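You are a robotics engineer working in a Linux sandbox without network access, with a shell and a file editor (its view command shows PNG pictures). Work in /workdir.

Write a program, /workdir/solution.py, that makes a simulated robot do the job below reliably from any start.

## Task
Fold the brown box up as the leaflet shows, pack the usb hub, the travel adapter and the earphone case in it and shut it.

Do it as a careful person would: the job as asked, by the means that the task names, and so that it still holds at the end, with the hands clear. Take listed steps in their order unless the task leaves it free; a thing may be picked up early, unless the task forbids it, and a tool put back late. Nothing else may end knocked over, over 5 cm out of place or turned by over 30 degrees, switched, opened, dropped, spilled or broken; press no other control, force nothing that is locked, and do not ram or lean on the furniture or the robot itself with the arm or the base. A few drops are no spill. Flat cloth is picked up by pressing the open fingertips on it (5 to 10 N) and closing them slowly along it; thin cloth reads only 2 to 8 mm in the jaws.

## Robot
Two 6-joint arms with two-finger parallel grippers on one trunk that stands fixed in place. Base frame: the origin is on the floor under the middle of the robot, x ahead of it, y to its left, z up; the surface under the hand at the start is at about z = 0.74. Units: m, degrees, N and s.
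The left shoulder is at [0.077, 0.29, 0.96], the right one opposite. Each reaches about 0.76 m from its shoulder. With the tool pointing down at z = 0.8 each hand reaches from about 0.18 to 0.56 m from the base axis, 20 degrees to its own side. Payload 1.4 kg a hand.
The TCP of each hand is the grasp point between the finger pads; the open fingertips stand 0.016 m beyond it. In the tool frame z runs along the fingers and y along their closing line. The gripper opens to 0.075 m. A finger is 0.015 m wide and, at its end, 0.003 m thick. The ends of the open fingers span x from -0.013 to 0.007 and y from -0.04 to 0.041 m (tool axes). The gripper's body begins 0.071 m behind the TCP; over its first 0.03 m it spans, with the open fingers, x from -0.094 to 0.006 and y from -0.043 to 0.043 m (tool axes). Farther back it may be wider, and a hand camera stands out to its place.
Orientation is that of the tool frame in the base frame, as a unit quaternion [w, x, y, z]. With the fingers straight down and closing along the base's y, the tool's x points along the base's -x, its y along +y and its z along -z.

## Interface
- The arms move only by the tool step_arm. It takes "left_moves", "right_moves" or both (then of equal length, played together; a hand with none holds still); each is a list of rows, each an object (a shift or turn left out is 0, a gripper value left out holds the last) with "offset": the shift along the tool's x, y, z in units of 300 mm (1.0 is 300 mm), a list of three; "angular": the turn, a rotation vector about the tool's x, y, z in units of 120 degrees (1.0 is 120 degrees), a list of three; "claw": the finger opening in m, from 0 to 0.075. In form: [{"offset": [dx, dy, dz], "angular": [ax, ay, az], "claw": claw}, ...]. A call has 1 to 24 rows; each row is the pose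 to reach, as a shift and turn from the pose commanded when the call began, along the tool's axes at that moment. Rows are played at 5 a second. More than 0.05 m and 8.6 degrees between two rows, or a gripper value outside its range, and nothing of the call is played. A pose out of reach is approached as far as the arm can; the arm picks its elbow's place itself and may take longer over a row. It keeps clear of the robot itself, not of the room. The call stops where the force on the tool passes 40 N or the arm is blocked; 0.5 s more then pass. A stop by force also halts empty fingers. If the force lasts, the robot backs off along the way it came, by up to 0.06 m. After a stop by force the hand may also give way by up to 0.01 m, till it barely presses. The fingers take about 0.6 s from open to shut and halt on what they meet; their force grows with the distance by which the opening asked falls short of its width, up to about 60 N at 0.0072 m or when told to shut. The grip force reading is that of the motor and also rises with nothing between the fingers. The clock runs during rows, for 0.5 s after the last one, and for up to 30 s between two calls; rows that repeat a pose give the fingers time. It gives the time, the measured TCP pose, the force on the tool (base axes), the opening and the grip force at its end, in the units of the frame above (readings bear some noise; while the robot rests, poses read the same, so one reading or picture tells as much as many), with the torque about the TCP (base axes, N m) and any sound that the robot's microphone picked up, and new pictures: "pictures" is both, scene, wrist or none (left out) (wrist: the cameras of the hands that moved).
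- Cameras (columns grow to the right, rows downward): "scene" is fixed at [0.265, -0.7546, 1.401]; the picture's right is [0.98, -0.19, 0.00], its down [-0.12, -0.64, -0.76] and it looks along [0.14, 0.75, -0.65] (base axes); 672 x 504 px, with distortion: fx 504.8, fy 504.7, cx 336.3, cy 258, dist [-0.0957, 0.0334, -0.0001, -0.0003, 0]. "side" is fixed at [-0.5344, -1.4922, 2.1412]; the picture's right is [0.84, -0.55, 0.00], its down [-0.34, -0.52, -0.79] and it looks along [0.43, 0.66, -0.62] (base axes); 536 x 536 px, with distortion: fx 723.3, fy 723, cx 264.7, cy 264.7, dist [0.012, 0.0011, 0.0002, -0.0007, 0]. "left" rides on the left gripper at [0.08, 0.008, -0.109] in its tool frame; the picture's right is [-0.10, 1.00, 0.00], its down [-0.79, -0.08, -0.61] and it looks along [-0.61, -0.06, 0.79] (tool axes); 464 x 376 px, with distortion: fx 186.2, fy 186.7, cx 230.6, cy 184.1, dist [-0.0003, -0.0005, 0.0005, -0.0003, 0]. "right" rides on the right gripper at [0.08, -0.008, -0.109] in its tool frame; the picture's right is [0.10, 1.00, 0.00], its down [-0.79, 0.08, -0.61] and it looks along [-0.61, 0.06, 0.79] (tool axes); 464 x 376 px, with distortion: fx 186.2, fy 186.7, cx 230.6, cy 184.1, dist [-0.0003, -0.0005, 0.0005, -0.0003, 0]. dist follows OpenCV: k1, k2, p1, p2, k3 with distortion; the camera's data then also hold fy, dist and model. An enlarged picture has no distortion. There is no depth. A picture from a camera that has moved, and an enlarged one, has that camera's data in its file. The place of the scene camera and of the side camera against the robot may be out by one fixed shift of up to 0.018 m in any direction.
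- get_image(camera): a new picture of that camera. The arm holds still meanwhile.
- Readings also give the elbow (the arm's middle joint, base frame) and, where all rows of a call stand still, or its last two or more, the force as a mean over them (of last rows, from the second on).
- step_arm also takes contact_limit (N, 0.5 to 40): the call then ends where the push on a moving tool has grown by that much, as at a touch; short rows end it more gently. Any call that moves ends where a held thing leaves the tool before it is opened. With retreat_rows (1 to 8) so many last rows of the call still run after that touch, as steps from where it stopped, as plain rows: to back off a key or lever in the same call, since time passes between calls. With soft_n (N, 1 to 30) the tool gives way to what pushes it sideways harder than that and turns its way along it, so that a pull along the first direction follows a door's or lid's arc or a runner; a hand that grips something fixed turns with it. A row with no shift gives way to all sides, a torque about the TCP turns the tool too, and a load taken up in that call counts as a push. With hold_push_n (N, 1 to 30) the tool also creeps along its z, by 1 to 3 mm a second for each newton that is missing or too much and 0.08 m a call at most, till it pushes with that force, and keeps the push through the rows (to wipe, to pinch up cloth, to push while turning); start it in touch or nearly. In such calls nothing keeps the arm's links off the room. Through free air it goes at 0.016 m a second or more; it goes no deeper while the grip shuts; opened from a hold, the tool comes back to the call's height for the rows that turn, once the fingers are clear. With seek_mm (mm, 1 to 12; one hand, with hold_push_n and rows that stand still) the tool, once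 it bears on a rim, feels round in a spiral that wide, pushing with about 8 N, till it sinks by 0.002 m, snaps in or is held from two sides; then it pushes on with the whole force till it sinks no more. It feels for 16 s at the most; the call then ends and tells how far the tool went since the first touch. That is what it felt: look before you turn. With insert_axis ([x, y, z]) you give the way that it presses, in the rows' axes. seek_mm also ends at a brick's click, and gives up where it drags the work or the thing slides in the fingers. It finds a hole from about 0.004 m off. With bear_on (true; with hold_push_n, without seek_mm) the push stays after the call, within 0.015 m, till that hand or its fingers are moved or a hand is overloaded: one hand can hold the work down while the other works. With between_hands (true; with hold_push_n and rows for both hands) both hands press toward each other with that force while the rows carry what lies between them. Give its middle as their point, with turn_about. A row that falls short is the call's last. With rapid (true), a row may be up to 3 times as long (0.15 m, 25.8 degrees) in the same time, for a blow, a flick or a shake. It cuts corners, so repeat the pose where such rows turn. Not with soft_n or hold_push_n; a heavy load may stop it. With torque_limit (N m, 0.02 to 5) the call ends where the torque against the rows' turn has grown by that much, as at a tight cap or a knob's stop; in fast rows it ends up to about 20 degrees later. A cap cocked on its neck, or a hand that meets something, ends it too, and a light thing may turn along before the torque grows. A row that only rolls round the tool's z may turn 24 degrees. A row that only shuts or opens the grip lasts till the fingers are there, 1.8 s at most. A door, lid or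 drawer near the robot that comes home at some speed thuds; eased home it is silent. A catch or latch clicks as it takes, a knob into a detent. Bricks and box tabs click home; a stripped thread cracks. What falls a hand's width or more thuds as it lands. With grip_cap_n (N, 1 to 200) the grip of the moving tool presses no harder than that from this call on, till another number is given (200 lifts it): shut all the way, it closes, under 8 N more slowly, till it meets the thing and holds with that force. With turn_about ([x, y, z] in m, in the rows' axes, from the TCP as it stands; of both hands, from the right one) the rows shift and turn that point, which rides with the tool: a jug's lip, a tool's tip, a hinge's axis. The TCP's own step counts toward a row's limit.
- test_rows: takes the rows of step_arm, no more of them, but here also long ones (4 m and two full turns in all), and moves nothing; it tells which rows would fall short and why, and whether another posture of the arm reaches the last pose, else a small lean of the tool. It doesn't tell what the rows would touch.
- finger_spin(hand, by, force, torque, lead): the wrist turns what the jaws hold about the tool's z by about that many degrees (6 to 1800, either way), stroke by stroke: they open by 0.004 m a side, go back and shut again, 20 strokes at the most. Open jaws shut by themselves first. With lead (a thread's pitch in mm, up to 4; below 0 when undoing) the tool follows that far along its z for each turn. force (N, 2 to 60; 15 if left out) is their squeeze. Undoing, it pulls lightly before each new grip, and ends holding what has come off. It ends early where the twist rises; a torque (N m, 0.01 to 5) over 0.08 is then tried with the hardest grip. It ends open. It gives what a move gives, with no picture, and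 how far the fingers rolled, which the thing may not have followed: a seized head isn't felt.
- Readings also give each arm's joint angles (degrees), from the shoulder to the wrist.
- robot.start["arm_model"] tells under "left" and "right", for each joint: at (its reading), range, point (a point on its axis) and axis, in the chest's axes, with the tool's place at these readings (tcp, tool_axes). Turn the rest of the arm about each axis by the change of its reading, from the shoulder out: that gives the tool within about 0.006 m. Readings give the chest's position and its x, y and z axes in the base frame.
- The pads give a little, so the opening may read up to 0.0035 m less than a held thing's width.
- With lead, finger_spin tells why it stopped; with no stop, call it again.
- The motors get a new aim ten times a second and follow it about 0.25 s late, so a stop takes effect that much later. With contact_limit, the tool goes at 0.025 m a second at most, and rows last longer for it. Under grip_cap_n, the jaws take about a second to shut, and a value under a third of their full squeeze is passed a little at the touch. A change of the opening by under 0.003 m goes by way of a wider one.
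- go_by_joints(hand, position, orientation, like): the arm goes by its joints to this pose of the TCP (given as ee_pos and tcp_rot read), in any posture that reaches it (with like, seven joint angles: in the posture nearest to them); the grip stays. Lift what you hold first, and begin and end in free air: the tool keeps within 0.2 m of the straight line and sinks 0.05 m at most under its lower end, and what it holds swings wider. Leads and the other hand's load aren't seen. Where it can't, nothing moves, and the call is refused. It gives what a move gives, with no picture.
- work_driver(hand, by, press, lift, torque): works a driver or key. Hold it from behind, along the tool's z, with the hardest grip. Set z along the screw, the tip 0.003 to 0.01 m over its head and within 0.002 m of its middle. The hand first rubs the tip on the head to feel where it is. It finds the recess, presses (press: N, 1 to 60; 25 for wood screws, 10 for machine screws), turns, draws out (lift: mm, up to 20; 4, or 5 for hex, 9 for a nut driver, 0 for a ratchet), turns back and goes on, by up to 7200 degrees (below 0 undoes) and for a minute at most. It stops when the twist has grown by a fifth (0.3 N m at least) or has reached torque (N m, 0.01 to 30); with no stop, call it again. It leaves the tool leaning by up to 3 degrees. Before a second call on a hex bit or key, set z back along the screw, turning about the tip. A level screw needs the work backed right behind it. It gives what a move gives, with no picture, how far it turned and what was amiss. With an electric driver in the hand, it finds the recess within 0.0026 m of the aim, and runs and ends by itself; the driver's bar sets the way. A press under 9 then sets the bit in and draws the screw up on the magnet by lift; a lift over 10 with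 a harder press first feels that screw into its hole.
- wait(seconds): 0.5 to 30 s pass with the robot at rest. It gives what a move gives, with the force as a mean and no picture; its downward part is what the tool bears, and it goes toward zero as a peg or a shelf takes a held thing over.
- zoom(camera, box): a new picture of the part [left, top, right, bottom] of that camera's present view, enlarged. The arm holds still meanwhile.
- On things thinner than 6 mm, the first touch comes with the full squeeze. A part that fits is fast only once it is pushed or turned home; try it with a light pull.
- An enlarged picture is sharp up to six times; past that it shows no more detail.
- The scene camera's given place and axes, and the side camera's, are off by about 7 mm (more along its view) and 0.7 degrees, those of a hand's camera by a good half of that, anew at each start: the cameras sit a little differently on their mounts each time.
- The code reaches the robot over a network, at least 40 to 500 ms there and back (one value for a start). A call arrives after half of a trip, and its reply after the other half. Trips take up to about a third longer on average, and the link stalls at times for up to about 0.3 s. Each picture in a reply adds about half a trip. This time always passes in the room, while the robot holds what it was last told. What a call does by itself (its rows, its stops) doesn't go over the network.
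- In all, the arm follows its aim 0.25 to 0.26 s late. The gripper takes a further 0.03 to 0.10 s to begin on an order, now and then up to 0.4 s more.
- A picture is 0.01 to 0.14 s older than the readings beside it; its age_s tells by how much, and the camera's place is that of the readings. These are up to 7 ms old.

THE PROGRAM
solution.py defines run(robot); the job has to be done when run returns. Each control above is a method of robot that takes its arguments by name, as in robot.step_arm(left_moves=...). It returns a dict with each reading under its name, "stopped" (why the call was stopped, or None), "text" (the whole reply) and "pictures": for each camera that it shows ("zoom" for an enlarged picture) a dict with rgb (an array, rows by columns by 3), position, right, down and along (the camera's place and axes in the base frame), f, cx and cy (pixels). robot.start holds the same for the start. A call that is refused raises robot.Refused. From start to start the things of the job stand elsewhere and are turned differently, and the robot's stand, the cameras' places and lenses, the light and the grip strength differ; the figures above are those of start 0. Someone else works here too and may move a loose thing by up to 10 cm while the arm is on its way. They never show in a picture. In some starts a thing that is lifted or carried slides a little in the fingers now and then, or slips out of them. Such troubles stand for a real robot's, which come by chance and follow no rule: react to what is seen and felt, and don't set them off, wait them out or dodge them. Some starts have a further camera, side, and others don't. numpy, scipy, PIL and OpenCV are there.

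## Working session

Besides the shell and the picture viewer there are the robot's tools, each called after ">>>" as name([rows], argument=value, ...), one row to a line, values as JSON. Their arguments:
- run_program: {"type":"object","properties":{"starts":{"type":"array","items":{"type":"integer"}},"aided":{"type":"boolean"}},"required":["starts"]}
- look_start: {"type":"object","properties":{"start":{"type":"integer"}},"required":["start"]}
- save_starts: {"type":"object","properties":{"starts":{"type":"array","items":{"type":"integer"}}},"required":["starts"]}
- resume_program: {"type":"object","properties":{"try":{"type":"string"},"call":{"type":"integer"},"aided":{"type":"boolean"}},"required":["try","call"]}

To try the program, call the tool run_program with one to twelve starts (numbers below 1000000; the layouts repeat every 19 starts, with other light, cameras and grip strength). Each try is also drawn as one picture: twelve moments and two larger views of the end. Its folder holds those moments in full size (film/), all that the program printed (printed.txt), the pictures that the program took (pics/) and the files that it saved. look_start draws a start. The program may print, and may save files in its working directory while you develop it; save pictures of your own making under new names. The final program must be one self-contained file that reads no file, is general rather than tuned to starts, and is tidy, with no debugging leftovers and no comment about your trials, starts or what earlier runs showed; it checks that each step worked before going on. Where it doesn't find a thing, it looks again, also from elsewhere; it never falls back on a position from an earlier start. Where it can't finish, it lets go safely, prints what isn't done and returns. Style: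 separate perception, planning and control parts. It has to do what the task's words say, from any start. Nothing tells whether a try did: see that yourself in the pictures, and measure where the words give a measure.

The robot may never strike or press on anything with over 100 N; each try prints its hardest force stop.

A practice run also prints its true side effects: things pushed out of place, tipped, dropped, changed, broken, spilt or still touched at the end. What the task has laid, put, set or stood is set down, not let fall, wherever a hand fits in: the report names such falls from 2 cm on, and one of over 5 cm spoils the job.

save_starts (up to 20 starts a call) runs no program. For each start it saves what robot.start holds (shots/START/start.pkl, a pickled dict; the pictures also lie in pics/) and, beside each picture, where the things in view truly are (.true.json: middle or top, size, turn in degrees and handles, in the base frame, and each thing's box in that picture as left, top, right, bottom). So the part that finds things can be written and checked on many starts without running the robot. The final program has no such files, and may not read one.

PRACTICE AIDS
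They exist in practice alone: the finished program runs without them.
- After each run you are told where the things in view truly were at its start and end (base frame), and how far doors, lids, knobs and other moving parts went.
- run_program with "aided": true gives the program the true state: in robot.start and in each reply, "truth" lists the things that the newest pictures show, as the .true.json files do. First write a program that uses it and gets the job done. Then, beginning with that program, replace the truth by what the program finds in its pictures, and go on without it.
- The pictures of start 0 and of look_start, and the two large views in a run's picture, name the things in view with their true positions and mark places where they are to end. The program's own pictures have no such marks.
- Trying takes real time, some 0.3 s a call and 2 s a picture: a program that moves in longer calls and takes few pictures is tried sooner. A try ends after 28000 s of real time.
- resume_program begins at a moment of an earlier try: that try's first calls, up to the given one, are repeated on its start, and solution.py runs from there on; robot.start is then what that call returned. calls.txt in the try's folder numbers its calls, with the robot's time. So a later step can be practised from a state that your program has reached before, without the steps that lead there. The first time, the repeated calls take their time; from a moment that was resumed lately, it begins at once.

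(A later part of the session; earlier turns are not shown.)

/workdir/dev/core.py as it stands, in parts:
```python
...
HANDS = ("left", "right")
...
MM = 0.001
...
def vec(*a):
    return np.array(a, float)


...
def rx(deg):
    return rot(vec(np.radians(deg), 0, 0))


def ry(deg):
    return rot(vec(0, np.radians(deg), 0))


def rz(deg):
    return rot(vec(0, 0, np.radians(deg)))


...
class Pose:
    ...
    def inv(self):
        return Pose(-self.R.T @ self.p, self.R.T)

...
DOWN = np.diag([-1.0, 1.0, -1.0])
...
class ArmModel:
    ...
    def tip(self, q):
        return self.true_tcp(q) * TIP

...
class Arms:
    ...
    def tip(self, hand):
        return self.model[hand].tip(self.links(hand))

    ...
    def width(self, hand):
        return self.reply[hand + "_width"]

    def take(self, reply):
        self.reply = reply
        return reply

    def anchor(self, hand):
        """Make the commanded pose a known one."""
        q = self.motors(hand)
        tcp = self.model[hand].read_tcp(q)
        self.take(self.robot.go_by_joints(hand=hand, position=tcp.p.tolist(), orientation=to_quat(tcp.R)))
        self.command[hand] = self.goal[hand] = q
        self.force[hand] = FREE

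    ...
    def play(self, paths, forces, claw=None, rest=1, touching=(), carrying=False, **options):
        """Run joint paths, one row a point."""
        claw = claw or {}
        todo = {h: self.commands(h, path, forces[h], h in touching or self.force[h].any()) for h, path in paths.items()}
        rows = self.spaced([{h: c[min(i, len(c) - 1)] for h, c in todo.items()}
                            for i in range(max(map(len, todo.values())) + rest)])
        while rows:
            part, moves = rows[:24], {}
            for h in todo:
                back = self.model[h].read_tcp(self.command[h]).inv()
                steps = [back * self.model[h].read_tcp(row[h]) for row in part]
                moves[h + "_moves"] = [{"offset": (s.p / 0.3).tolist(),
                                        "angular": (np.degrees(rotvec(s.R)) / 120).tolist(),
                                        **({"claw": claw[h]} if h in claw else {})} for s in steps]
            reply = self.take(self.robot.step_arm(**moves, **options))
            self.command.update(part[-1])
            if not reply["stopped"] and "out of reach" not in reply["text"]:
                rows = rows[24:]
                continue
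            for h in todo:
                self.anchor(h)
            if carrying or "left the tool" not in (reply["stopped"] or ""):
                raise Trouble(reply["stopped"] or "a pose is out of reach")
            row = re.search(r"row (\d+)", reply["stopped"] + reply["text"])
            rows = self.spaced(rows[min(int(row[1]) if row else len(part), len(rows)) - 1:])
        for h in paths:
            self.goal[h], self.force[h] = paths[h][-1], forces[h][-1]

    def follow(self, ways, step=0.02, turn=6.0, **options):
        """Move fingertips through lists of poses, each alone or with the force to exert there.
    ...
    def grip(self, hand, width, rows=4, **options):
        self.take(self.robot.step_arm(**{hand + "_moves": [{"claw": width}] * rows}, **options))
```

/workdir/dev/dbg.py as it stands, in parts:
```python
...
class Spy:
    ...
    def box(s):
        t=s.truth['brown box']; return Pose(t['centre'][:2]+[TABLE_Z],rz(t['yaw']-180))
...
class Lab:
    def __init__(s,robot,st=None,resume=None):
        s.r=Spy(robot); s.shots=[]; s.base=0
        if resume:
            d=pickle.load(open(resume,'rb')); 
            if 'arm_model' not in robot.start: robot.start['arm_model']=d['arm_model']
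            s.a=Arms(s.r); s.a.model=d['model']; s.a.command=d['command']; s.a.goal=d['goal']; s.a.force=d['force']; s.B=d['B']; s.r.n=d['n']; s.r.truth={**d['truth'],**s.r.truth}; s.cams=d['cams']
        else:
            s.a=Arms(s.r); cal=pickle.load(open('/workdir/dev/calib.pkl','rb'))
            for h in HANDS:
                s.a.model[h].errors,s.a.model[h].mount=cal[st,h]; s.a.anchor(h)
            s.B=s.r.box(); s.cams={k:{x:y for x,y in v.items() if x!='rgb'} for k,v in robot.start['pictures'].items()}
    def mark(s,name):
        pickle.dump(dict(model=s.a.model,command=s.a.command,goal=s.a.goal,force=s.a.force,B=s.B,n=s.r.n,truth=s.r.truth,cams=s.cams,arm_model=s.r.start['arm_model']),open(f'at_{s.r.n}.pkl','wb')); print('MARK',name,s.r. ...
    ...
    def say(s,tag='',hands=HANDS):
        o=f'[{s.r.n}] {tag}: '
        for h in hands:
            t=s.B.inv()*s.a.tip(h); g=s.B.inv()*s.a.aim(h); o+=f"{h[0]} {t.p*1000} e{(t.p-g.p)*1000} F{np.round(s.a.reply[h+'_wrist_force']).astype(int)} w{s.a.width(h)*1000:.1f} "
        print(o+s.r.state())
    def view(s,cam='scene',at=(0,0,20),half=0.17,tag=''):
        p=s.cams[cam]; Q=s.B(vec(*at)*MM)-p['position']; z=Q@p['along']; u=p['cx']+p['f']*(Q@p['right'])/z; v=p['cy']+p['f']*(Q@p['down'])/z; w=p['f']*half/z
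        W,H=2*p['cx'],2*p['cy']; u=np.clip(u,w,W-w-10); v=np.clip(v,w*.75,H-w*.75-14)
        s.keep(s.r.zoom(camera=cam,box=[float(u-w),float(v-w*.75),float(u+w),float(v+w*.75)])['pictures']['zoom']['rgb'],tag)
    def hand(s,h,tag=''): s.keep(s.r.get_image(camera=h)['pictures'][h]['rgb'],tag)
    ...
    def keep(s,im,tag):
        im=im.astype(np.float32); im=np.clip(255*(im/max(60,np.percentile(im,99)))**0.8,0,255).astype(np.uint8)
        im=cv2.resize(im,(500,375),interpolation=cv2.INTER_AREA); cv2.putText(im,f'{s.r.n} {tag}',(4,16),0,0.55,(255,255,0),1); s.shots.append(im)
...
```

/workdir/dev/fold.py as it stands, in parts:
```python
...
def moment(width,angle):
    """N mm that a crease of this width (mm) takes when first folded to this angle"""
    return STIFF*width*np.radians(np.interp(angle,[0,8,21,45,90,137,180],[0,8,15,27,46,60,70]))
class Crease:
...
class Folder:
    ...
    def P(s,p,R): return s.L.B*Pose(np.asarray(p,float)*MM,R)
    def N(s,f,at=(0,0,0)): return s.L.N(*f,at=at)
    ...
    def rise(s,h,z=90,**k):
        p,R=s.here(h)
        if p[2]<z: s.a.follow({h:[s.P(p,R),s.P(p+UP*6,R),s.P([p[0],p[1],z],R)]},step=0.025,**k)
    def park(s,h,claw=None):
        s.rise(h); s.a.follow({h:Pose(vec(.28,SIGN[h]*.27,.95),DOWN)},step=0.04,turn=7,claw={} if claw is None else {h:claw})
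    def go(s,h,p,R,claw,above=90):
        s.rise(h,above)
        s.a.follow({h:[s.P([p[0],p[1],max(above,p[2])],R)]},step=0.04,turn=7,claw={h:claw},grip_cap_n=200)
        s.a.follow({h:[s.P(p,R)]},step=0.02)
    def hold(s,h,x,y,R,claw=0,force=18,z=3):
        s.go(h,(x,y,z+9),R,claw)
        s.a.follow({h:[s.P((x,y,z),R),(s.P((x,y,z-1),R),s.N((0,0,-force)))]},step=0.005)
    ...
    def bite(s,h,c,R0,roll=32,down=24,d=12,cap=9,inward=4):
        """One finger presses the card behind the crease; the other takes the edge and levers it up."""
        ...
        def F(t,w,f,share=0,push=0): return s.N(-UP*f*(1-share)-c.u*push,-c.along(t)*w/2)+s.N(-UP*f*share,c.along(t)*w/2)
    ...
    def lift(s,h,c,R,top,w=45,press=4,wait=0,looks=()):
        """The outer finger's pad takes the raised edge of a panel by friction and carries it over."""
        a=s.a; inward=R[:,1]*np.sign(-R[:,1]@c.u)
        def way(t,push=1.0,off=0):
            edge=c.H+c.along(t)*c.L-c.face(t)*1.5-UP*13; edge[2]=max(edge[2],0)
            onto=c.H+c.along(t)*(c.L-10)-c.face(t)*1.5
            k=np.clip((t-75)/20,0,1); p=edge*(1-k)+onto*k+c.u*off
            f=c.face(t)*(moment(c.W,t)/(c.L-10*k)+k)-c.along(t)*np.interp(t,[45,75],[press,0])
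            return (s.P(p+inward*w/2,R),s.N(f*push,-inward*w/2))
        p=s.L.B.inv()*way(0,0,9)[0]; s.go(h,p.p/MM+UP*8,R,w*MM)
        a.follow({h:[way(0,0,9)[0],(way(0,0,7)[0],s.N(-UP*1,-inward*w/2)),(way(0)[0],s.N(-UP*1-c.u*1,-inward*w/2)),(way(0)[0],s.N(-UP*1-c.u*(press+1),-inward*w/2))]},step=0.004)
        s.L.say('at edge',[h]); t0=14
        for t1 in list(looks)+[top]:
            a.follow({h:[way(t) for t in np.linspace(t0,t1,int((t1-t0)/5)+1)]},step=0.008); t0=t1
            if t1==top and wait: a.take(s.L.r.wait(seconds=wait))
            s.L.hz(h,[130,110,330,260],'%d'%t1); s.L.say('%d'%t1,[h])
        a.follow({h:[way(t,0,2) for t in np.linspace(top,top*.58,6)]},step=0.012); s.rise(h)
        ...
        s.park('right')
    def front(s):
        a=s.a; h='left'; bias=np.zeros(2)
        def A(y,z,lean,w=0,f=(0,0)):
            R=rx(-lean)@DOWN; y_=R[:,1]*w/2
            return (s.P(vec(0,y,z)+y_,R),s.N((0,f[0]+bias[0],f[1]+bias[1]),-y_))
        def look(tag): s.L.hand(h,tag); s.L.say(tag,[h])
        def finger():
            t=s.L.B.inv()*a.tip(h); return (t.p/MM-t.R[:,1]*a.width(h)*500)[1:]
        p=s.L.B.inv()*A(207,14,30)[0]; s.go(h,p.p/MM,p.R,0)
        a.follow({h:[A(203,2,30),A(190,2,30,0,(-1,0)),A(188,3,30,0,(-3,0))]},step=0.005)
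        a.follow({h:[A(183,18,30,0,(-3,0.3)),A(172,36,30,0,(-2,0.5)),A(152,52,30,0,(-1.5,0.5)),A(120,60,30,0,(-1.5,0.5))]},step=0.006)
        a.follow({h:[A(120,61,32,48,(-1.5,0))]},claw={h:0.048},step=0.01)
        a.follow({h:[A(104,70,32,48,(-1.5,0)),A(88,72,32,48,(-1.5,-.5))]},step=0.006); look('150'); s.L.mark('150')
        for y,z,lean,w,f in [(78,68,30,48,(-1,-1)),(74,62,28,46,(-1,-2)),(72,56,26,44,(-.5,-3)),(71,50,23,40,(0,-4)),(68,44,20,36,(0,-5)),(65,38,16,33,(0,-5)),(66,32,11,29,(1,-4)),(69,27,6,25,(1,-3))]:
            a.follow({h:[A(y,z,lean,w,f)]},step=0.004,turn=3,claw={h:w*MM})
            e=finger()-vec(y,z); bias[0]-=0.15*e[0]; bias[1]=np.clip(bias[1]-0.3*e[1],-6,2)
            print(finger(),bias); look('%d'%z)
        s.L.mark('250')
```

```bash
cd /workdir; python3 - <<'E'
s=open('dev/core.py').read()
s=s.replace('''            for h in todo:
                self.anchor(h)
            if carrying''','''            for h in HANDS:
                if h in todo or h in (reply["stopped"] or ""):
                    self.anchor(h)
            if carrying''')
open('dev/core.py','w').write(s)
s=open('dev/fold.py').read()
i=s.index("    def front(s):")
s=s[:i]+'''    def A(s,y,z,lean,w=0,f=(0,0),side=0):
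        R=ry(side)@rx(-lean)@DOWN; y_=R[:,1]*w/2
        return (s.P(vec(0,y,z)+y_,R),s.N((0,f[0],f[1]),-y_))
    def front1(s):
        a=s.a; h='left'; A=s.A
        p=s.L.B.inv()*A(207,14,30)[0]; s.go(h,p.p/MM,p.R,0)
        a.follow({h:[A(203,2,30),A(190,2,30,0,(-1,0)),A(188,3,30,0,(-3,0))]},step=0.005)
        a.follow({h:[A(183,18,30,0,(-3,0.3)),A(172,36,30,0,(-2,0.5)),A(152,52,30,0,(-1.5,0.5)),A(120,60,30,0,(-1.5,0.5))]},step=0.006)
        a.follow({h:[A(120,61,32,48,(-1.5,0))]},claw={h:0.048},step=0.01)
        a.follow({h:[A(104,70,32,48,(-1.5,0)),A(88,72,32,48,(-1.5,-.5))]},step=0.006)
    def front2(s):
        a=s.a; h='left'; bias=np.zeros(2); A=s.A
        def finger():
            t=s.L.B.inv()*a.tip(h); return (t.p/MM-t.R[:,1]*a.width(h)*500)[1:]
        for y,z,lean,w,f in [(76,69,30,48,(-1.5,-.5)),(65,64,27,48,(-1.5,-1)),(58,57,22,48,(-1.5,-1.5)),(56,51,18,47,(-1,-2)),(56,45,14,45,(-1,-2.5)),(60,36,9,40,(-1,-3)),(67,28,3,30,(-1,-3))]:
            a.follow({h:[A(y,z,lean,w,bias+f)]},step=0.004,turn=3,claw={h:w*MM})
            e=finger()-vec(y,z); bias[0]-=0.15*e[0]; bias[1]=np.clip(bias[1]-0.3*e[1],-4,2)
        a.follow({h:[A(72,23,0,22,(0,-3))]},step=0.006,claw={h:0.020},rest=2)
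        a.follow({h:[A(78,21,0,10,(0,-4))]},step=0.006,claw={h:0},grip_cap_n=200,rest=10)
        a.grip(h,0.013); a.follow({h:[A(76,26,0,13,(0,0),20)]},turn=3)
        a.follow({h:[A(78,26,0,10,(0,0),20)]},claw={h:0.0095},rest=4)
        R=rx(45)@rz(-45)@DOWN
        s.go('right',(-62,0,80),R,0,above=80)
        y=(s.L.B.inv()*a.tip(h)).p[1]/MM+6
        a.follow({'right':[s.P((-62,y,68),R)]})
        for f in (12,17,21,25):
            a.follow({'right':[(s.P((-62,y,51),R),s.N((0,0,-f)))]},step=0.004,rest=4); print(f,a.reply['text'].count('click'))
            if 'click' in a.reply['text']: break
        a.follow({'right':[s.P((-62,y,54),R),s.P((-62,y,70),R),s.P((-62,0,90),R)]},step=0.012)
        a.grip(h,0.03); s.rise(h); s.L.hand(h,'front'); s.L.say('front',[])
    def prise(s,h,c,R,name,least=19):
        for i in range(5):
            held=s.bite(h,c,R); s.rise(h,60); s.L.hand(h,'bitten'); s.L.B=s.L.r.box(); s.L.say('bitten',[])
            if s.L.r.truth['brown box '+name]['now']>=least: break
    def lidparts(s):
        flap=Crease((0,-300.7,1.5),(0,-1,0),40.3,143)
        wing={k:Crease((k*77.2,-250,1.5),(k,0,0),41.6,147) for k in (1,-1)}
        s.park('left')
        s.prise('right',flap,DOWN,'lid flap')
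        for k in wing: s.prise('right',wing[k],rz(90)@DOWN,('left' if k>0 else 'right')+' lid wing')
        s.go('right',(0,-300,70),DOWN,0.045)
        s.hold('left',0,-168,rx(-42)@DOWN,force=22); s.L.mark('bitten')
        s.lift('right',flap,rx(10)@DOWN,107,wait=5); s.L.hand('right'); s.L.say('flap',[])
        for k in wing:
            s.lift('right',wing[k],ry(k*8)@rx(20)@rz(90)@DOWN,158,wait=7); s.L.hand('right'); s.L.say('wing',[])
        s.go('right',(0,-330,90),DOWN,0); s.go('left',(0,130,90),rx(-40)@DOWN,0); s.L.hand('right'); s.L.B=s.L.r.box(); s.L.say('lid parts',[]); s.L.mark('lidparts')
    def shut(s):
        a=s.a; P=s.P; N=s.N
        def look(tag,hs=HANDS): s.L.view(cam='side',at=(0,-80,60),half=0.25,tag=tag); s.L.say(tag,hs)
        RL=rx(-55)@DOWN
        s.hold('left',0,82,RL,force=12,z=53)
        def r(y,z,lean,f=(0,0)): return (P((0,y,z),rx(lean)@DOWN),N((0,*f)))
        s.go('right',(0,-335,22),rx(45)@DOWN,0)
        a.follow({'right':[r(-315,22,45),r(-308,30,45,(1,0)),r(-300,70,45,(1,.3)),r(-275,125,45,(1,.3)),r(-240,170,45,(1,.3))]},step=0.012,rest=10); look('lifted')
        a.follow({'right':[r(-285,125,50),r(-325,70,55),r(-345,20,55)]},step=0.015); look('let down')
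        a.follow({'right':[r(-320,6,55),r(-280,10,55),r(-265,60,55),r(-215,125,55,(.5,.5)),r(-130,135,52,(1,0)),r(-95,103,50,(2,0))]},step=0.012); look('upright'); s.L.mark('upright')
        def both(al,lean,low,f=1.0):
            """upper finger on the lid, lower finger on the back wall"""
            up=vec(0,-86.5,52.4)+50*vec(0,np.cos(np.radians(al)),np.sin(np.radians(al)))+3*vec(0,-np.sin(np.radians(al)),np.cos(np.radians(al)))
            R=rx(lean)@DOWN; w=(up[1]-low)/R[1,1]; y_=R[:,1]*w/2; n=vec(0,np.sin(np.radians(al)),-np.cos(np.radians(al)))
            return (P(up-y_,R),N(n*moment(154,90-al)/50,y_)+N((0,f,0),-y_)),w
        a.follow({'right':[r(-75,103,50,(2.5,-.5))]},step=0.01); look('75')
        for al,lean in ((60,60),(45,55),(33,50),(22,45)):
            p,w=both(al,lean,-90.5); a.follow({'right':[p]},claw={'right':w*MM},step=0.006,rest=3); print('w',w); look('%d'%al,['right'])
        s.L.mark('22')
        def l(al,th,push=1.0,off=0,r=30):
            H=vec(0,-86.5,52.4)+163.3*vec(0,np.cos(np.radians(al)),np.sin(np.radians(al))); t=np.radians(al-th)
            u=vec(0,np.cos(t),np.sin(t)); n=vec(0,-np.sin(t),np.cos(t))
            return (P(H+u*r+n*(3+off),RL),N(-n*push*157*np.radians(max(0,th-60))/r))
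        a.follow({'left':[P((0,82,53),RL),P((0,84,60),RL),P((0,125,70),RL),P((0,125,115),RL),l(22,60,0,10)]},step=0.012); look('ready')
        a.follow({'left':[l(22,t) for t in (60,75,90,103)]},step=0.004); look('tucked')
        for al,lean in ((16,40),(11,36)):
            p,w=both(al,lean,-90.5,4); a.follow({'right':[p],'left':[l(al,101)]},claw={'right':w*MM},step=0.004); look('%d'%al)
        p,w=both(4,30,-90.5,1); a.follow({'right':[p],'left':[P((0,95,62),RL)]},claw={'right':w*MM},step=0.004); look('4')
        R=rx(-30)@DOWN
        a.follow({'left':[P((0,90,95),R),P((0,55,90),R),P((0,55,54),R),(P((0,55,53),R),N((0,0,-10)))]},step=0.008,rest=10); look('pressed')
        a.grip('right',0.075); s.rise('right',120); a.take(s.L.r.wait(seconds=5)); s.rise('left',120); look('free',[])
        a.take(s.L.r.wait(seconds=30)); look('30 s',[])
'''
s=s.replace("s.L.say('at edge',[h]); t0=14","t0=14")
open('dev/fold.py','w').write(s)
E
cat > dev/exp.py <<'E'
from fold import *
@guarded
def run(robot,keep):
    L=Lab(robot,resume='/workdir/runs/056_start0/at_263.pkl'); keep.append(L); a=L.a; F=Folder(L)
    F.front2(); L.mark('front'); F.lidparts(); F.shut()
E
python3 -c "
import pickle
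d=pickle.load(open('shots/0/start.pkl','rb')); print(d['pictures'].keys())"
```

```text
dict_keys(['scene', 'right', 'left', 'side'])
```

>>> resume_program(try="056_start0", call=263, aided=true)

```text
start 0: the program ran to its end; ended at 666 s after 23 calls; force stops 0; side effects: none; picture: runs/061_start0/film.png
truly, at the start (base frame, m): brown box middle [0.357, -0.037, 0.741], turned 174.0 degrees; usb hub middle [0.577, 0.141, 0.749], turned -31.0 degrees; brown box inside top [0.357, -0.039, 0.743], turned 174.0 degrees; travel adapter middle [0.551, -0.027, 0.754], turned 99.0 degrees; earphone case middle [0.551, -0.166, 0.752], turned 84.0 degrees; brown box right front ear middle [0.262, 0.085, 0.741], turned to -0.0 degrees (shut 90.0, open 0.0); brown box back wall middle [0.346, -0.149, 0.741], turned to -0.0 degrees (shut 90.0, open 0.0); brown box inner wall middle [0.374, 0.131, 0.741], turned to -0.0 degrees (shut 90.0, open 0.0); brown box wall top middle [0.371, 0.103, 0.741], turned to -0.0 degrees (shut 90.0, open 0.0); brown box right back ear middle [0.239, -0.138, 0.741], turned to 0.0 degrees (shut 90.0, open 0.0); brown box front wall middle [0.368, 0.074, 0.741], turned to -0.0 degrees (shut 90.0, open 0.0); brown box lid middle [0.335, -0.256, 0.741], turned to 0.0 degrees (shut 90.0, open 0.0); brown box right lid wing middle [0.238, -0.249, 0.741], turned to 0.0 degrees (shut 90.0, open 0.0); brown box right side middle [0.25, -0.027, 0.741], turned to -0.0 degrees (shut 90.0, open 0.0); brown box left back ear middle [0.452, -0.159, 0.741], turned to 0.0 degrees (shut 90.0, open 0.0); brown box left lid wing middle [0.431, -0.269, 0.741], turned to 0.0 degrees (shut 90.0, open 0.0)
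truly, at the end (base frame, m): brown box middle [0.392, 0.059, 0.742], turned 177.0 degrees; usb hub middle [0.577, 0.141, 0.749], turned -31.0 degrees; brown box inside top [0.392, 0.058, 0.743], turned 177.0 degrees; travel adapter middle [0.551, -0.027, 0.754], turned 99.0 degrees; earphone case middle [0.551, -0.166, 0.752], turned 84.0 degrees; brown box wall top middle [0.396, 0.143, 0.793], turned to 79.0 degrees (shut 90.0, open 0.0); brown box inner wall middle [0.396, 0.139, 0.769], turned to 100.0 degrees (shut 90.0, open 0.0); brown box front wall middle [0.396, 0.146, 0.767], turned to 89.5 degrees (shut 90.0, open 0.0); brown box left front ear middle [0.449, 0.14, 0.768], turned to 89.6 degrees (shut 90.0, open 0.0); brown box right front ear middle [0.343, 0.145, 0.768], turned to 89.6 degrees (shut 90.0, open 0.0); brown box right side middle [0.31, 0.063, 0.767], turned to 88.8 degrees (shut 90.0, open 0.0); brown box right back ear middle [0.334, -0.025, 0.768], turned to 82.1 degrees (shut 90.0, open 0.0); brown box left side middle [0.474, 0.055, 0.767], turned to 88.8 degrees (shut 90.0, open 0.0); brown box back wall middle [0.386, -0.053, 0.742], turned to -0.1 degrees (shut 90.0, open 0.0); brown box left back ear middle [0.441, -0.03, 0.768], turned to 83.2 degrees (shut 90.0, open 0.0); brown box right lid wing middle [0.284, -0.158, 0.742], turned to 0.2 degrees (shut 90.0, open 0.0)
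truly, parts that move: brown box right front ear turns from 90 (shut) to 0 (open) degrees: -0 at the start, -0 to 90 on the way, 89.6 at the end; brown box back wall turns from 90 (shut) to 0 (open) degrees: -0 at the start, -1.1 to 0.2 on the way, -0.1 at the end; brown box inner wall turns from 90 (shut) to 0 (open) degrees: -0 at the start, -0 to 132 on the way, 100 at the end; brown box wall top turns from 90 (shut) to 0 (open) degrees: -0 at the start, -0 to 80.6 on the way, 79 at the end; brown box right back ear turns from 90 (shut) to 0 (open) degrees: 0 at the start, 0 to 82.2 on the way, 82.1 at the end; brown box front wall turns from 90 (shut) to 0 (open) degrees: -0 at the start, -0 to 90.6 on the way, 89.5 at the end; brown box lid turns from 90 (shut) to 0 (open) degrees: 0 at the start, -0.2 to 0 on the way, -0.2 at the end; brown box right lid wing turns from 90 (shut) to 0 (open) degrees: 0 at the start, 0 to 0.2 on the way, 0.2 at the end
12 0
  MSG 281 stopped in row 6 (left hand): the held thing left the tool; the commanded pose is now the measured one
  MSG 284 heard: click, click
17 2
.mark('front'); F.lidparts(); F.shut()
    ~~~~~~~~^^
  File "/workdir/dev/fold.py", line 191, in front2
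    a.grip(h,0.03); s.rise(h); s.L.hand(h,'front'); s.L.say('front',[])
                    ~~~~~~^^^
  File "/workdir/dev/fold.py", line 26, in rise
    if p[2]<z: s.a.follow({h:[s.P(p,R),s.P(p+UP*6,R),s.P([p[0],p[1],z],R)]},step=0.025,**k)
               ~~~~~~~~~~^^^^^^^^^^^^^^^^^^^^^^^^^^^^^^^^^^^^^^^^^^^^^^^^^^^^^^^^^^^^^^^^^^
  File "/workdir/dev/core.py", line 316, in follow
    raise Trouble("a pose is out of the %s arm's reach (%d, %s, %s)" % (h, i, miss, np.degrees(q)))
core.Trouble: a pose is out of the left arm's reach (2, 0.00532431404225642, [20.  57.8 55.8 85.1 83.2 16.3])
```

```bash
cd /workdir; cut -c1-330 runs/061_start0/printed.txt | sed 's/Rs=8[0-9] //; s/Ls=8[0-9] //; s/[RL]fe=[0-9]* //g; s/fw=9[01] //'| head -40
```

```text
12 0
  MSG 281 stopped in row 6 (left hand): the held thing left the tool; the commanded pose is now the measured one
  MSG 284 heard: click, click
17 2
.mark('front'); F.lidparts(); F.shut()
    ~~~~~~~~^^
  File "/workdir/dev/fold.py", line 191, in front2
    a.grip(h,0.03); s.rise(h); s.L.hand(h,'front'); s.L.say('front',[])
                    ~~~~~~^^^
  File "/workdir/dev/fold.py", line 26, in rise
    if p[2]<z: s.a.follow({h:[s.P(p,R),s.P(p+UP*6,R),s.P([p[0],p[1],z],R)]},step=0.025,**k)
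               ~~~~~~~~~~^^^^^^^^^^^^^^^^^^^^^^^^^^^^^^^^^^^^^^^^^^^^^^^^^^^^^^^^^^^^^^^^^^
  File "/workdir/dev/core.py", line 316, in follow
    raise Trouble("a pose is out of the %s arm's reach (%d, %s, %s)" % (h, i, miss, np.degrees(q)))
core.Trouble: a pose is out of the left arm's reach (2, 0.00532431404225642, [20.  57.8 55.8 85.1 83.2 16.3])
```

```bash
cd /workdir; ls; ls dev; cat dev/core.py
```

```text
dev
pics
runs
sheet.py
shots
solution.py
start0
t.py
__pycache__
cal.pkl
calib.pkl
cl1.py
cl2.py
clear.pkl
clear2.pkl
clear_a.pkl
core.py
ctl.py
dbg.py
e1.py
exp.py
fold.py
geo.py
k.pkl
kin.py
lib0.py
mkcal.py
ortho.py
reach.py
spheres.pkl
t.py
t2.py
vis.py
import re

import cv2
import numpy as np

HANDS = ("left", "right")
TABLE_Z = 0.74
MM = 0.001


# ---------------------------------------------------------------- geometry

def vec(*a):
    return np.array(a, float)


def unit(v):
    v = np.asarray(v, float)
    return v / np.linalg.norm(v)


def cross(a, b):
    return vec(a[1] * b[2] - a[2] * b[1], a[2] * b[0] - a[0] * b[2], a[0] * b[1] - a[1] * b[0])


def rot(v):
    """Rotation matrix of a rotation vector."""
    return cv2.Rodrigues(np.asarray(v, float))[0]


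def rotvec(R):
    """Rotation vector of a rotation matrix."""
    v = 0.5 * vec(R[2, 1] - R[1, 2], R[0, 2] - R[2, 0], R[1, 0] - R[0, 1])
    s, c = np.linalg.norm(v), 0.5 * (np.trace(R) - 1)
    if s > 1e-6:
        return v * np.arctan2(s, c) / s
    return v if c > 0 else cv2.Rodrigues(R)[0].ravel()


def rx(deg):
    return rot(vec(np.radians(deg), 0, 0))


def ry(deg):
    return rot(vec(0, np.radians(deg), 0))


def rz(deg):
    return rot(vec(0, 0, np.radians(deg)))


def nearest_rotation(M):
    u, _, v = np.linalg.svd(M)
    return u @ v


def from_quat(q):
    w, x, y, z = unit(q)
    return np.array([[1 - 2 * (y * y + z * z), 2 * (x * y - z * w), 2 * (x * z + y * w)],
                     [2 * (x * y + z * w), 1 - 2 * (x * x + z * z), 2 * (y * z - x * w)],
                     [2 * (x * z - y * w), 2 * (y * z + x * w), 1 - 2 * (x * x + y * y)]])


def to_quat(R):
    v = rotvec(R)
    a = np.linalg.norm(v)
    return [float(np.cos(a / 2))] + (v * 0.5 * np.sinc(a / 2 / np.pi)).tolist()


class Pose:
    """A rigid frame: origin p and axes R."""

    def __init__(self, p, R):
        self.p, self.R = np.asarray(p, float), R

    def __mul__(self, other):
        return Pose(self.p + self.R @ other.p, self.R @ other.R)

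    def __call__(self, points):
        return np.asarray(points, float) @ self.R.T + self.p

    def inv(self):
        return Pose(-self.R.T @ self.p, self.R.T)

    def shifted(self, d):
        return Pose(self.p + d, self.R)

    def toward(self, other, t):
        return Pose(self.p + (other.p - self.p) * t, self.R @ rot(rotvec(self.R.T @ other.R) * t))

    def gap(self, other):
        """Distance and angle (degrees) to another frame."""
        return np.linalg.norm(other.p - self.p), np.degrees(np.linalg.norm(rotvec(self.R.T @ other.R)))


DOWN = np.diag([-1.0, 1.0, -1.0])


# ---------------------------------------------------------------- arm model

JOINTS = [0, 1, 3, 4, 5, 6]
TIP = Pose(vec(0, 0, 0.016), np.eye(3))
LEAST_ELBOW = np.radians(42)
HOME_JOINTS = np.radians([25, 25, 90, 55, 90, 0])


class ArmModel:
    """Kinematics as the motors read them, and as the hand camera shows them to be."""

    # joint zeros, base shift, base tilt, sag, link lengths, camera shift, camera turn
    PRIOR = np.r_[0.02, 0.02, 0.02, 0.10, 0.05, 0.05, [0.02] * 3, [0.02] * 3,
                  0.001, 0.002, 0.006, 0.006, [0.003] * 2, [0.004] * 3, [0.006] * 3]

    def __init__(self, model, chest):
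        self.zero = np.radians(np.array(model["at"])[JOINTS])
        self.limits = np.radians(np.array(model["range"])[JOINTS])
        self.points = np.array(model["point"])[JOINTS] + chest
        self.axes = np.array([unit(a) for a in np.array(model["axis"])[JOINTS]])
        self.tool = Pose(np.array(model["tcp"]) + chest, nearest_rotation(np.array(model["tool_axes"]).T))
        self.errors = np.zeros(len(self.PRIOR))
        self.mount = None

    def chain(self, q):
        """The TCP, and each joint's point and axis."""
        R, t = np.eye(3), np.zeros(3)
        points, axes = [], []
        for a, p, d in zip(self.axes, self.points, q - self.zero):
            points.append(R @ p + t)
            axes.append(R @ a)
            R = R @ rot(a * d)
            t = points[-1] - R @ p
        return Pose(t, R) * self.tool, np.array(points), np.array(axes)

    def read_tcp(self, q):
        return self.chain(q)[0]

    def true_tcp(self, q, errors=None):
        e = self.errors if errors is None else errors
        tcp, points, axes = self.chain(q)
        centres = np.array([(points[1] + points[2]) / 2, (points[2] + points[3]) / 2, points[4],
                            tcp(vec(-0.044, 0, -0.1))])
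        weights = vec(13.7, 9.8, 6.9, 8.8)
        q = q + e[:6]
        for j in range(1, 5):
            first = min(j - 1, 3)
            lever = weights[first:] @ (centres[first:] - points[j])
            q[j] += e[11 + j] * (axes[j][1] * lever[0] - axes[j][0] * lever[1])
        tcp, points, _ = self.chain(q)
        p = tcp.p + e[16] * unit(points[2] - points[1]) + e[17] * unit(points[3] - points[2])
        tilt = rot(e[9:12])
        return Pose(self.points[0] + tilt @ (p - self.points[0]) + e[6:9], tilt @ tcp.R)

    def tip(self, q):
        return self.true_tcp(q) * TIP

    def true_mount(self, errors=None):
        e = self.errors if errors is None else errors
        return Pose(self.mount.p + e[18:21], rot(e[21:24]) @ self.mount.R)

    def camera(self, q, errors=None):
        return self.true_tcp(q, errors) * self.true_mount(errors)

    def solve(self, goal, q, forward=None, margin=0.0):
        """Joint angles near q that bring the fingertips (or another frame) to goal, and what is left over."""
        forward = forward or self.tip
        low, high = self.limits[:, 0] + margin, self.limits[:, 1] - margin
        if margin:
            low[2] = LEAST_ELBOW
        for _ in range(40):
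            now = forward(q)
            miss = np.r_[goal.p - now.p, 0.2 * rotvec(goal.R @ now.R.T)]
            if np.linalg.norm(miss) < 2e-5:
                break
            _, points, axes = self.chain(q)
            J = np.vstack([np.cross(axes, now.p - points).T, 0.2 * axes.T])
            step = np.linalg.solve(J.T @ J + 2e-5 * np.eye(6), J.T @ miss)
            q = np.clip(q + step * min(1, 0.3 / np.abs(step).max()), low, high)
        return q, np.linalg.norm(miss)


# ---------------------------------------------------------------- control

FREE = np.zeros(6)


def wrench(force, lever=(0, 0, 0)):
    """A force that acts at a lever from the middle of the fingertips."""
    return np.r_[force, cross(lever, force)]


class Trouble(Exception):
    """A step did not work."""


class Arms:
    """Moves both arms along paths of true fingertip poses, making up for the joints' friction."""

    LAG_UP = np.radians([0.60, 1.40, 1.10, 1.35, 1.35, 1.02])
    LAG_DOWN = np.radians([0.65, 1.70, 1.25, 1.45, 1.25, 1.02])
    PLAY = np.radians(0.15)
    STIFFNESS = vec(80, 80, 80, 10, 10, 10)

    def __init__(self, robot):
        self.robot, self.reply = robot, robot.start
        chest = np.round(robot.start["chest position"], 3)
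        self.model = {h: ArmModel(robot.start["arm_model"][h], chest) for h in HANDS}
        self.command = {h: self.motors(h) for h in HANDS}
        self.goal = dict(self.command)
        self.force = {h: FREE for h in HANDS}

    def motors(self, hand):
        r, m = self.reply, self.model[hand]
        read = Pose(r[hand + "_ee_pos"], from_quat(r[hand + "_tcp_rot"]))
        return m.solve(read, np.radians(np.array(r[hand + "_joint angles"])[JOINTS]), m.read_tcp)[0]

    def links(self, hand):
        """The joints' angles behind the gears' play."""
        q = self.motors(hand)
        return q - self.PLAY * np.clip((self.command[hand] - q) / (0.6 * self.LAG_UP), -1, 1)

    def tip(self, hand):
        return self.model[hand].tip(self.links(hand))

    def aim(self, hand):
        return self.model[hand].tip(self.goal[hand])

    def width(self, hand):
        return self.reply[hand + "_width"]

    def take(self, reply):
        self.reply = reply
        return reply

    def anchor(self, hand):
        """Make the commanded pose a known one."""
        q = self.motors(hand)
        tcp = self.model[hand].read_tcp(q)
        self.take(self.robot.go_by_joints(hand=hand, position=tcp.p.tolist(), orientation=to_quat(tcp.R)))
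        self.command[hand] = self.goal[hand] = q
        self.force[hand] = FREE

    def strain(self, hand, q, force):
        """How far the command has to lead the joints for the fingertips to exert this force and torque."""
        tcp, points, axes = self.model[hand].chain(q)
        return (np.cross(axes, tcp(TIP.p) - points) @ force[:3] + axes @ force[3:]) / self.STIFFNESS

    def commands(self, hand, path, forces, touching):
        at = self.goal[hand] if touching else self.links(hand)
        load = self.strain(hand, self.goal[hand], self.force[hand])
        command, out = self.command[hand] - load, []
        for q, force in zip(path, forces):
            moves = np.abs(q - at) > np.radians(0.12)
            lag = np.where(q > at, self.LAG_UP, -self.LAG_DOWN)
            if not out:
                out.append(np.where(moves, at + 0.85 * lag, command) + load)
            command, at = np.where(moves, q + lag, command), np.where(moves, q, at)
            out.append(command + self.strain(hand, q, force))
        return out

    def spaced(self, targets):
        """Rows that lead from the present command through these ones, in steps that the arms accept."""
        rows = [{h: self.command[h] for h in targets[0]}]
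        for b in targets:
            a = rows[-1]
            gaps = [self.model[h].read_tcp(a[h]).gap(self.model[h].read_tcp(b[h])) for h in b]
            n = int(max(max(d / 0.044, t / 7.8) for d, t in gaps)) + 1
            rows += [{h: a[h] + (b[h] - a[h]) * (k + 1) / n for h in b} for k in range(n)]
        return rows[1:]

    def play(self, paths, forces, claw=None, rest=1, touching=(), carrying=False, **options):
        """Run joint paths, one row a point."""
        claw = claw or {}
        todo = {h: self.commands(h, path, forces[h], h in touching or self.force[h].any()) for h, path in paths.items()}
        rows = self.spaced([{h: c[min(i, len(c) - 1)] for h, c in todo.items()}
                            for i in range(max(map(len, todo.values())) + rest)])
        while rows:
            part, moves = rows[:24], {}
            for h in todo:
                back = self.model[h].read_tcp(self.command[h]).inv()
                steps = [back * self.model[h].read_tcp(row[h]) for row in part]
                moves[h + "_moves"] = [{"offset": (s.p / 0.3).tolist(),
                                        "angular": (np.degrees(rotvec(s.R)) / 120).tolist(),
                                        **({"claw": claw[h]} if h in claw else {})} for s in steps]
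            reply = self.take(self.robot.step_arm(**moves, **options))
            self.command.update(part[-1])
            if not reply["stopped"] and "out of reach" not in reply["text"]:
                rows = rows[24:]
                continue
            for h in HANDS:
                if h in todo or h in (reply["stopped"] or ""):
                    self.anchor(h)
            if carrying or "left the tool" not in (reply["stopped"] or ""):
                raise Trouble(reply["stopped"] or "a pose is out of reach")
            row = re.search(r"row (\d+)", reply["stopped"] + reply["text"])
            rows = self.spaced(rows[min(int(row[1]) if row else len(part), len(rows)) - 1:])
        for h in paths:
            self.goal[h], self.force[h] = paths[h][-1], forces[h][-1]

    def follow(self, ways, step=0.02, turn=6.0, **options):
        """Move fingertips through lists of poses, each alone or with the force to exert there.

        The lists of two hands are played in step."""
        ways = {h: [p if isinstance(p, tuple) else (p, FREE) for p in (w if isinstance(w, list) else [w])]
                for h, w in ways.items()}
        count = max(map(len, ways.values()))
        ways = {h: [(self.aim(h), self.force[h])] + w + [w[-1]] * (count - len(w)) for h, w in ways.items()}
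        paths, forces = {h: [self.goal[h]] for h in ways}, {h: [] for h in ways}
        for i in range(count):
            legs = {h: w[i] + w[i + 1] for h, w in ways.items()}
            n = 1 + int(max(max(a.gap(b)[0] / step, a.gap(b)[1] / turn, np.linalg.norm(g - f) / 3)
                            for a, f, b, g in legs.values()))
            for h, (a, f, b, g) in legs.items():
                for t in np.arange(1, n + 1) / n:
                    q, miss = self.model[h].solve(a.toward(b, t), paths[h][-1], margin=0.05)
                    if miss > 0.004:
                        raise Trouble("a pose is out of the %s arm's reach (%d, %s, %s)" % (h, i, miss, np.degrees(q)))
                    paths[h].append(q)
                    forces[h].append(f + (g - f) * t)
        self.play({h: p[1:] for h, p in paths.items()}, forces, **options)

    def settle(self, hand, within=0.0012, tries=3):
        """Take out what friction has left of the last free move."""
        for _ in range(tries):
            if self.tip(hand).gap(self.aim(hand))[0] < within:
                return
            miss = np.clip(self.goal[hand] - self.links(hand), -0.02, 0.02)
            lag = np.where(miss > 0, self.LAG_UP, -self.LAG_DOWN)
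            ahead = self.command[hand] - self.links(hand)
            command = np.where(ahead * np.sign(miss) > 0.6 * np.abs(lag), self.command[hand] + miss,
                               self.goal[hand] + 0.9 * lag)
            self.send(hand, np.where(np.abs(miss) > np.radians(0.12), command, self.command[hand]))

    def send(self, hand, command):
        m = self.model[hand]
        s = m.read_tcp(self.command[hand]).inv() * m.read_tcp(command)
        rows = [{"offset": (s.p * k / 0.3).tolist(), "angular": (np.degrees(rotvec(s.R)) * k / 120).tolist()}
                for k in (0.5, 1, 1)]
        self.take(self.robot.step_arm(**{hand + "_moves": rows}))
        self.command[hand] = command

    def grip(self, hand, width, rows=4, **options):
        self.take(self.robot.step_arm(**{hand + "_moves": [{"claw": width}] * rows}, **options))
```

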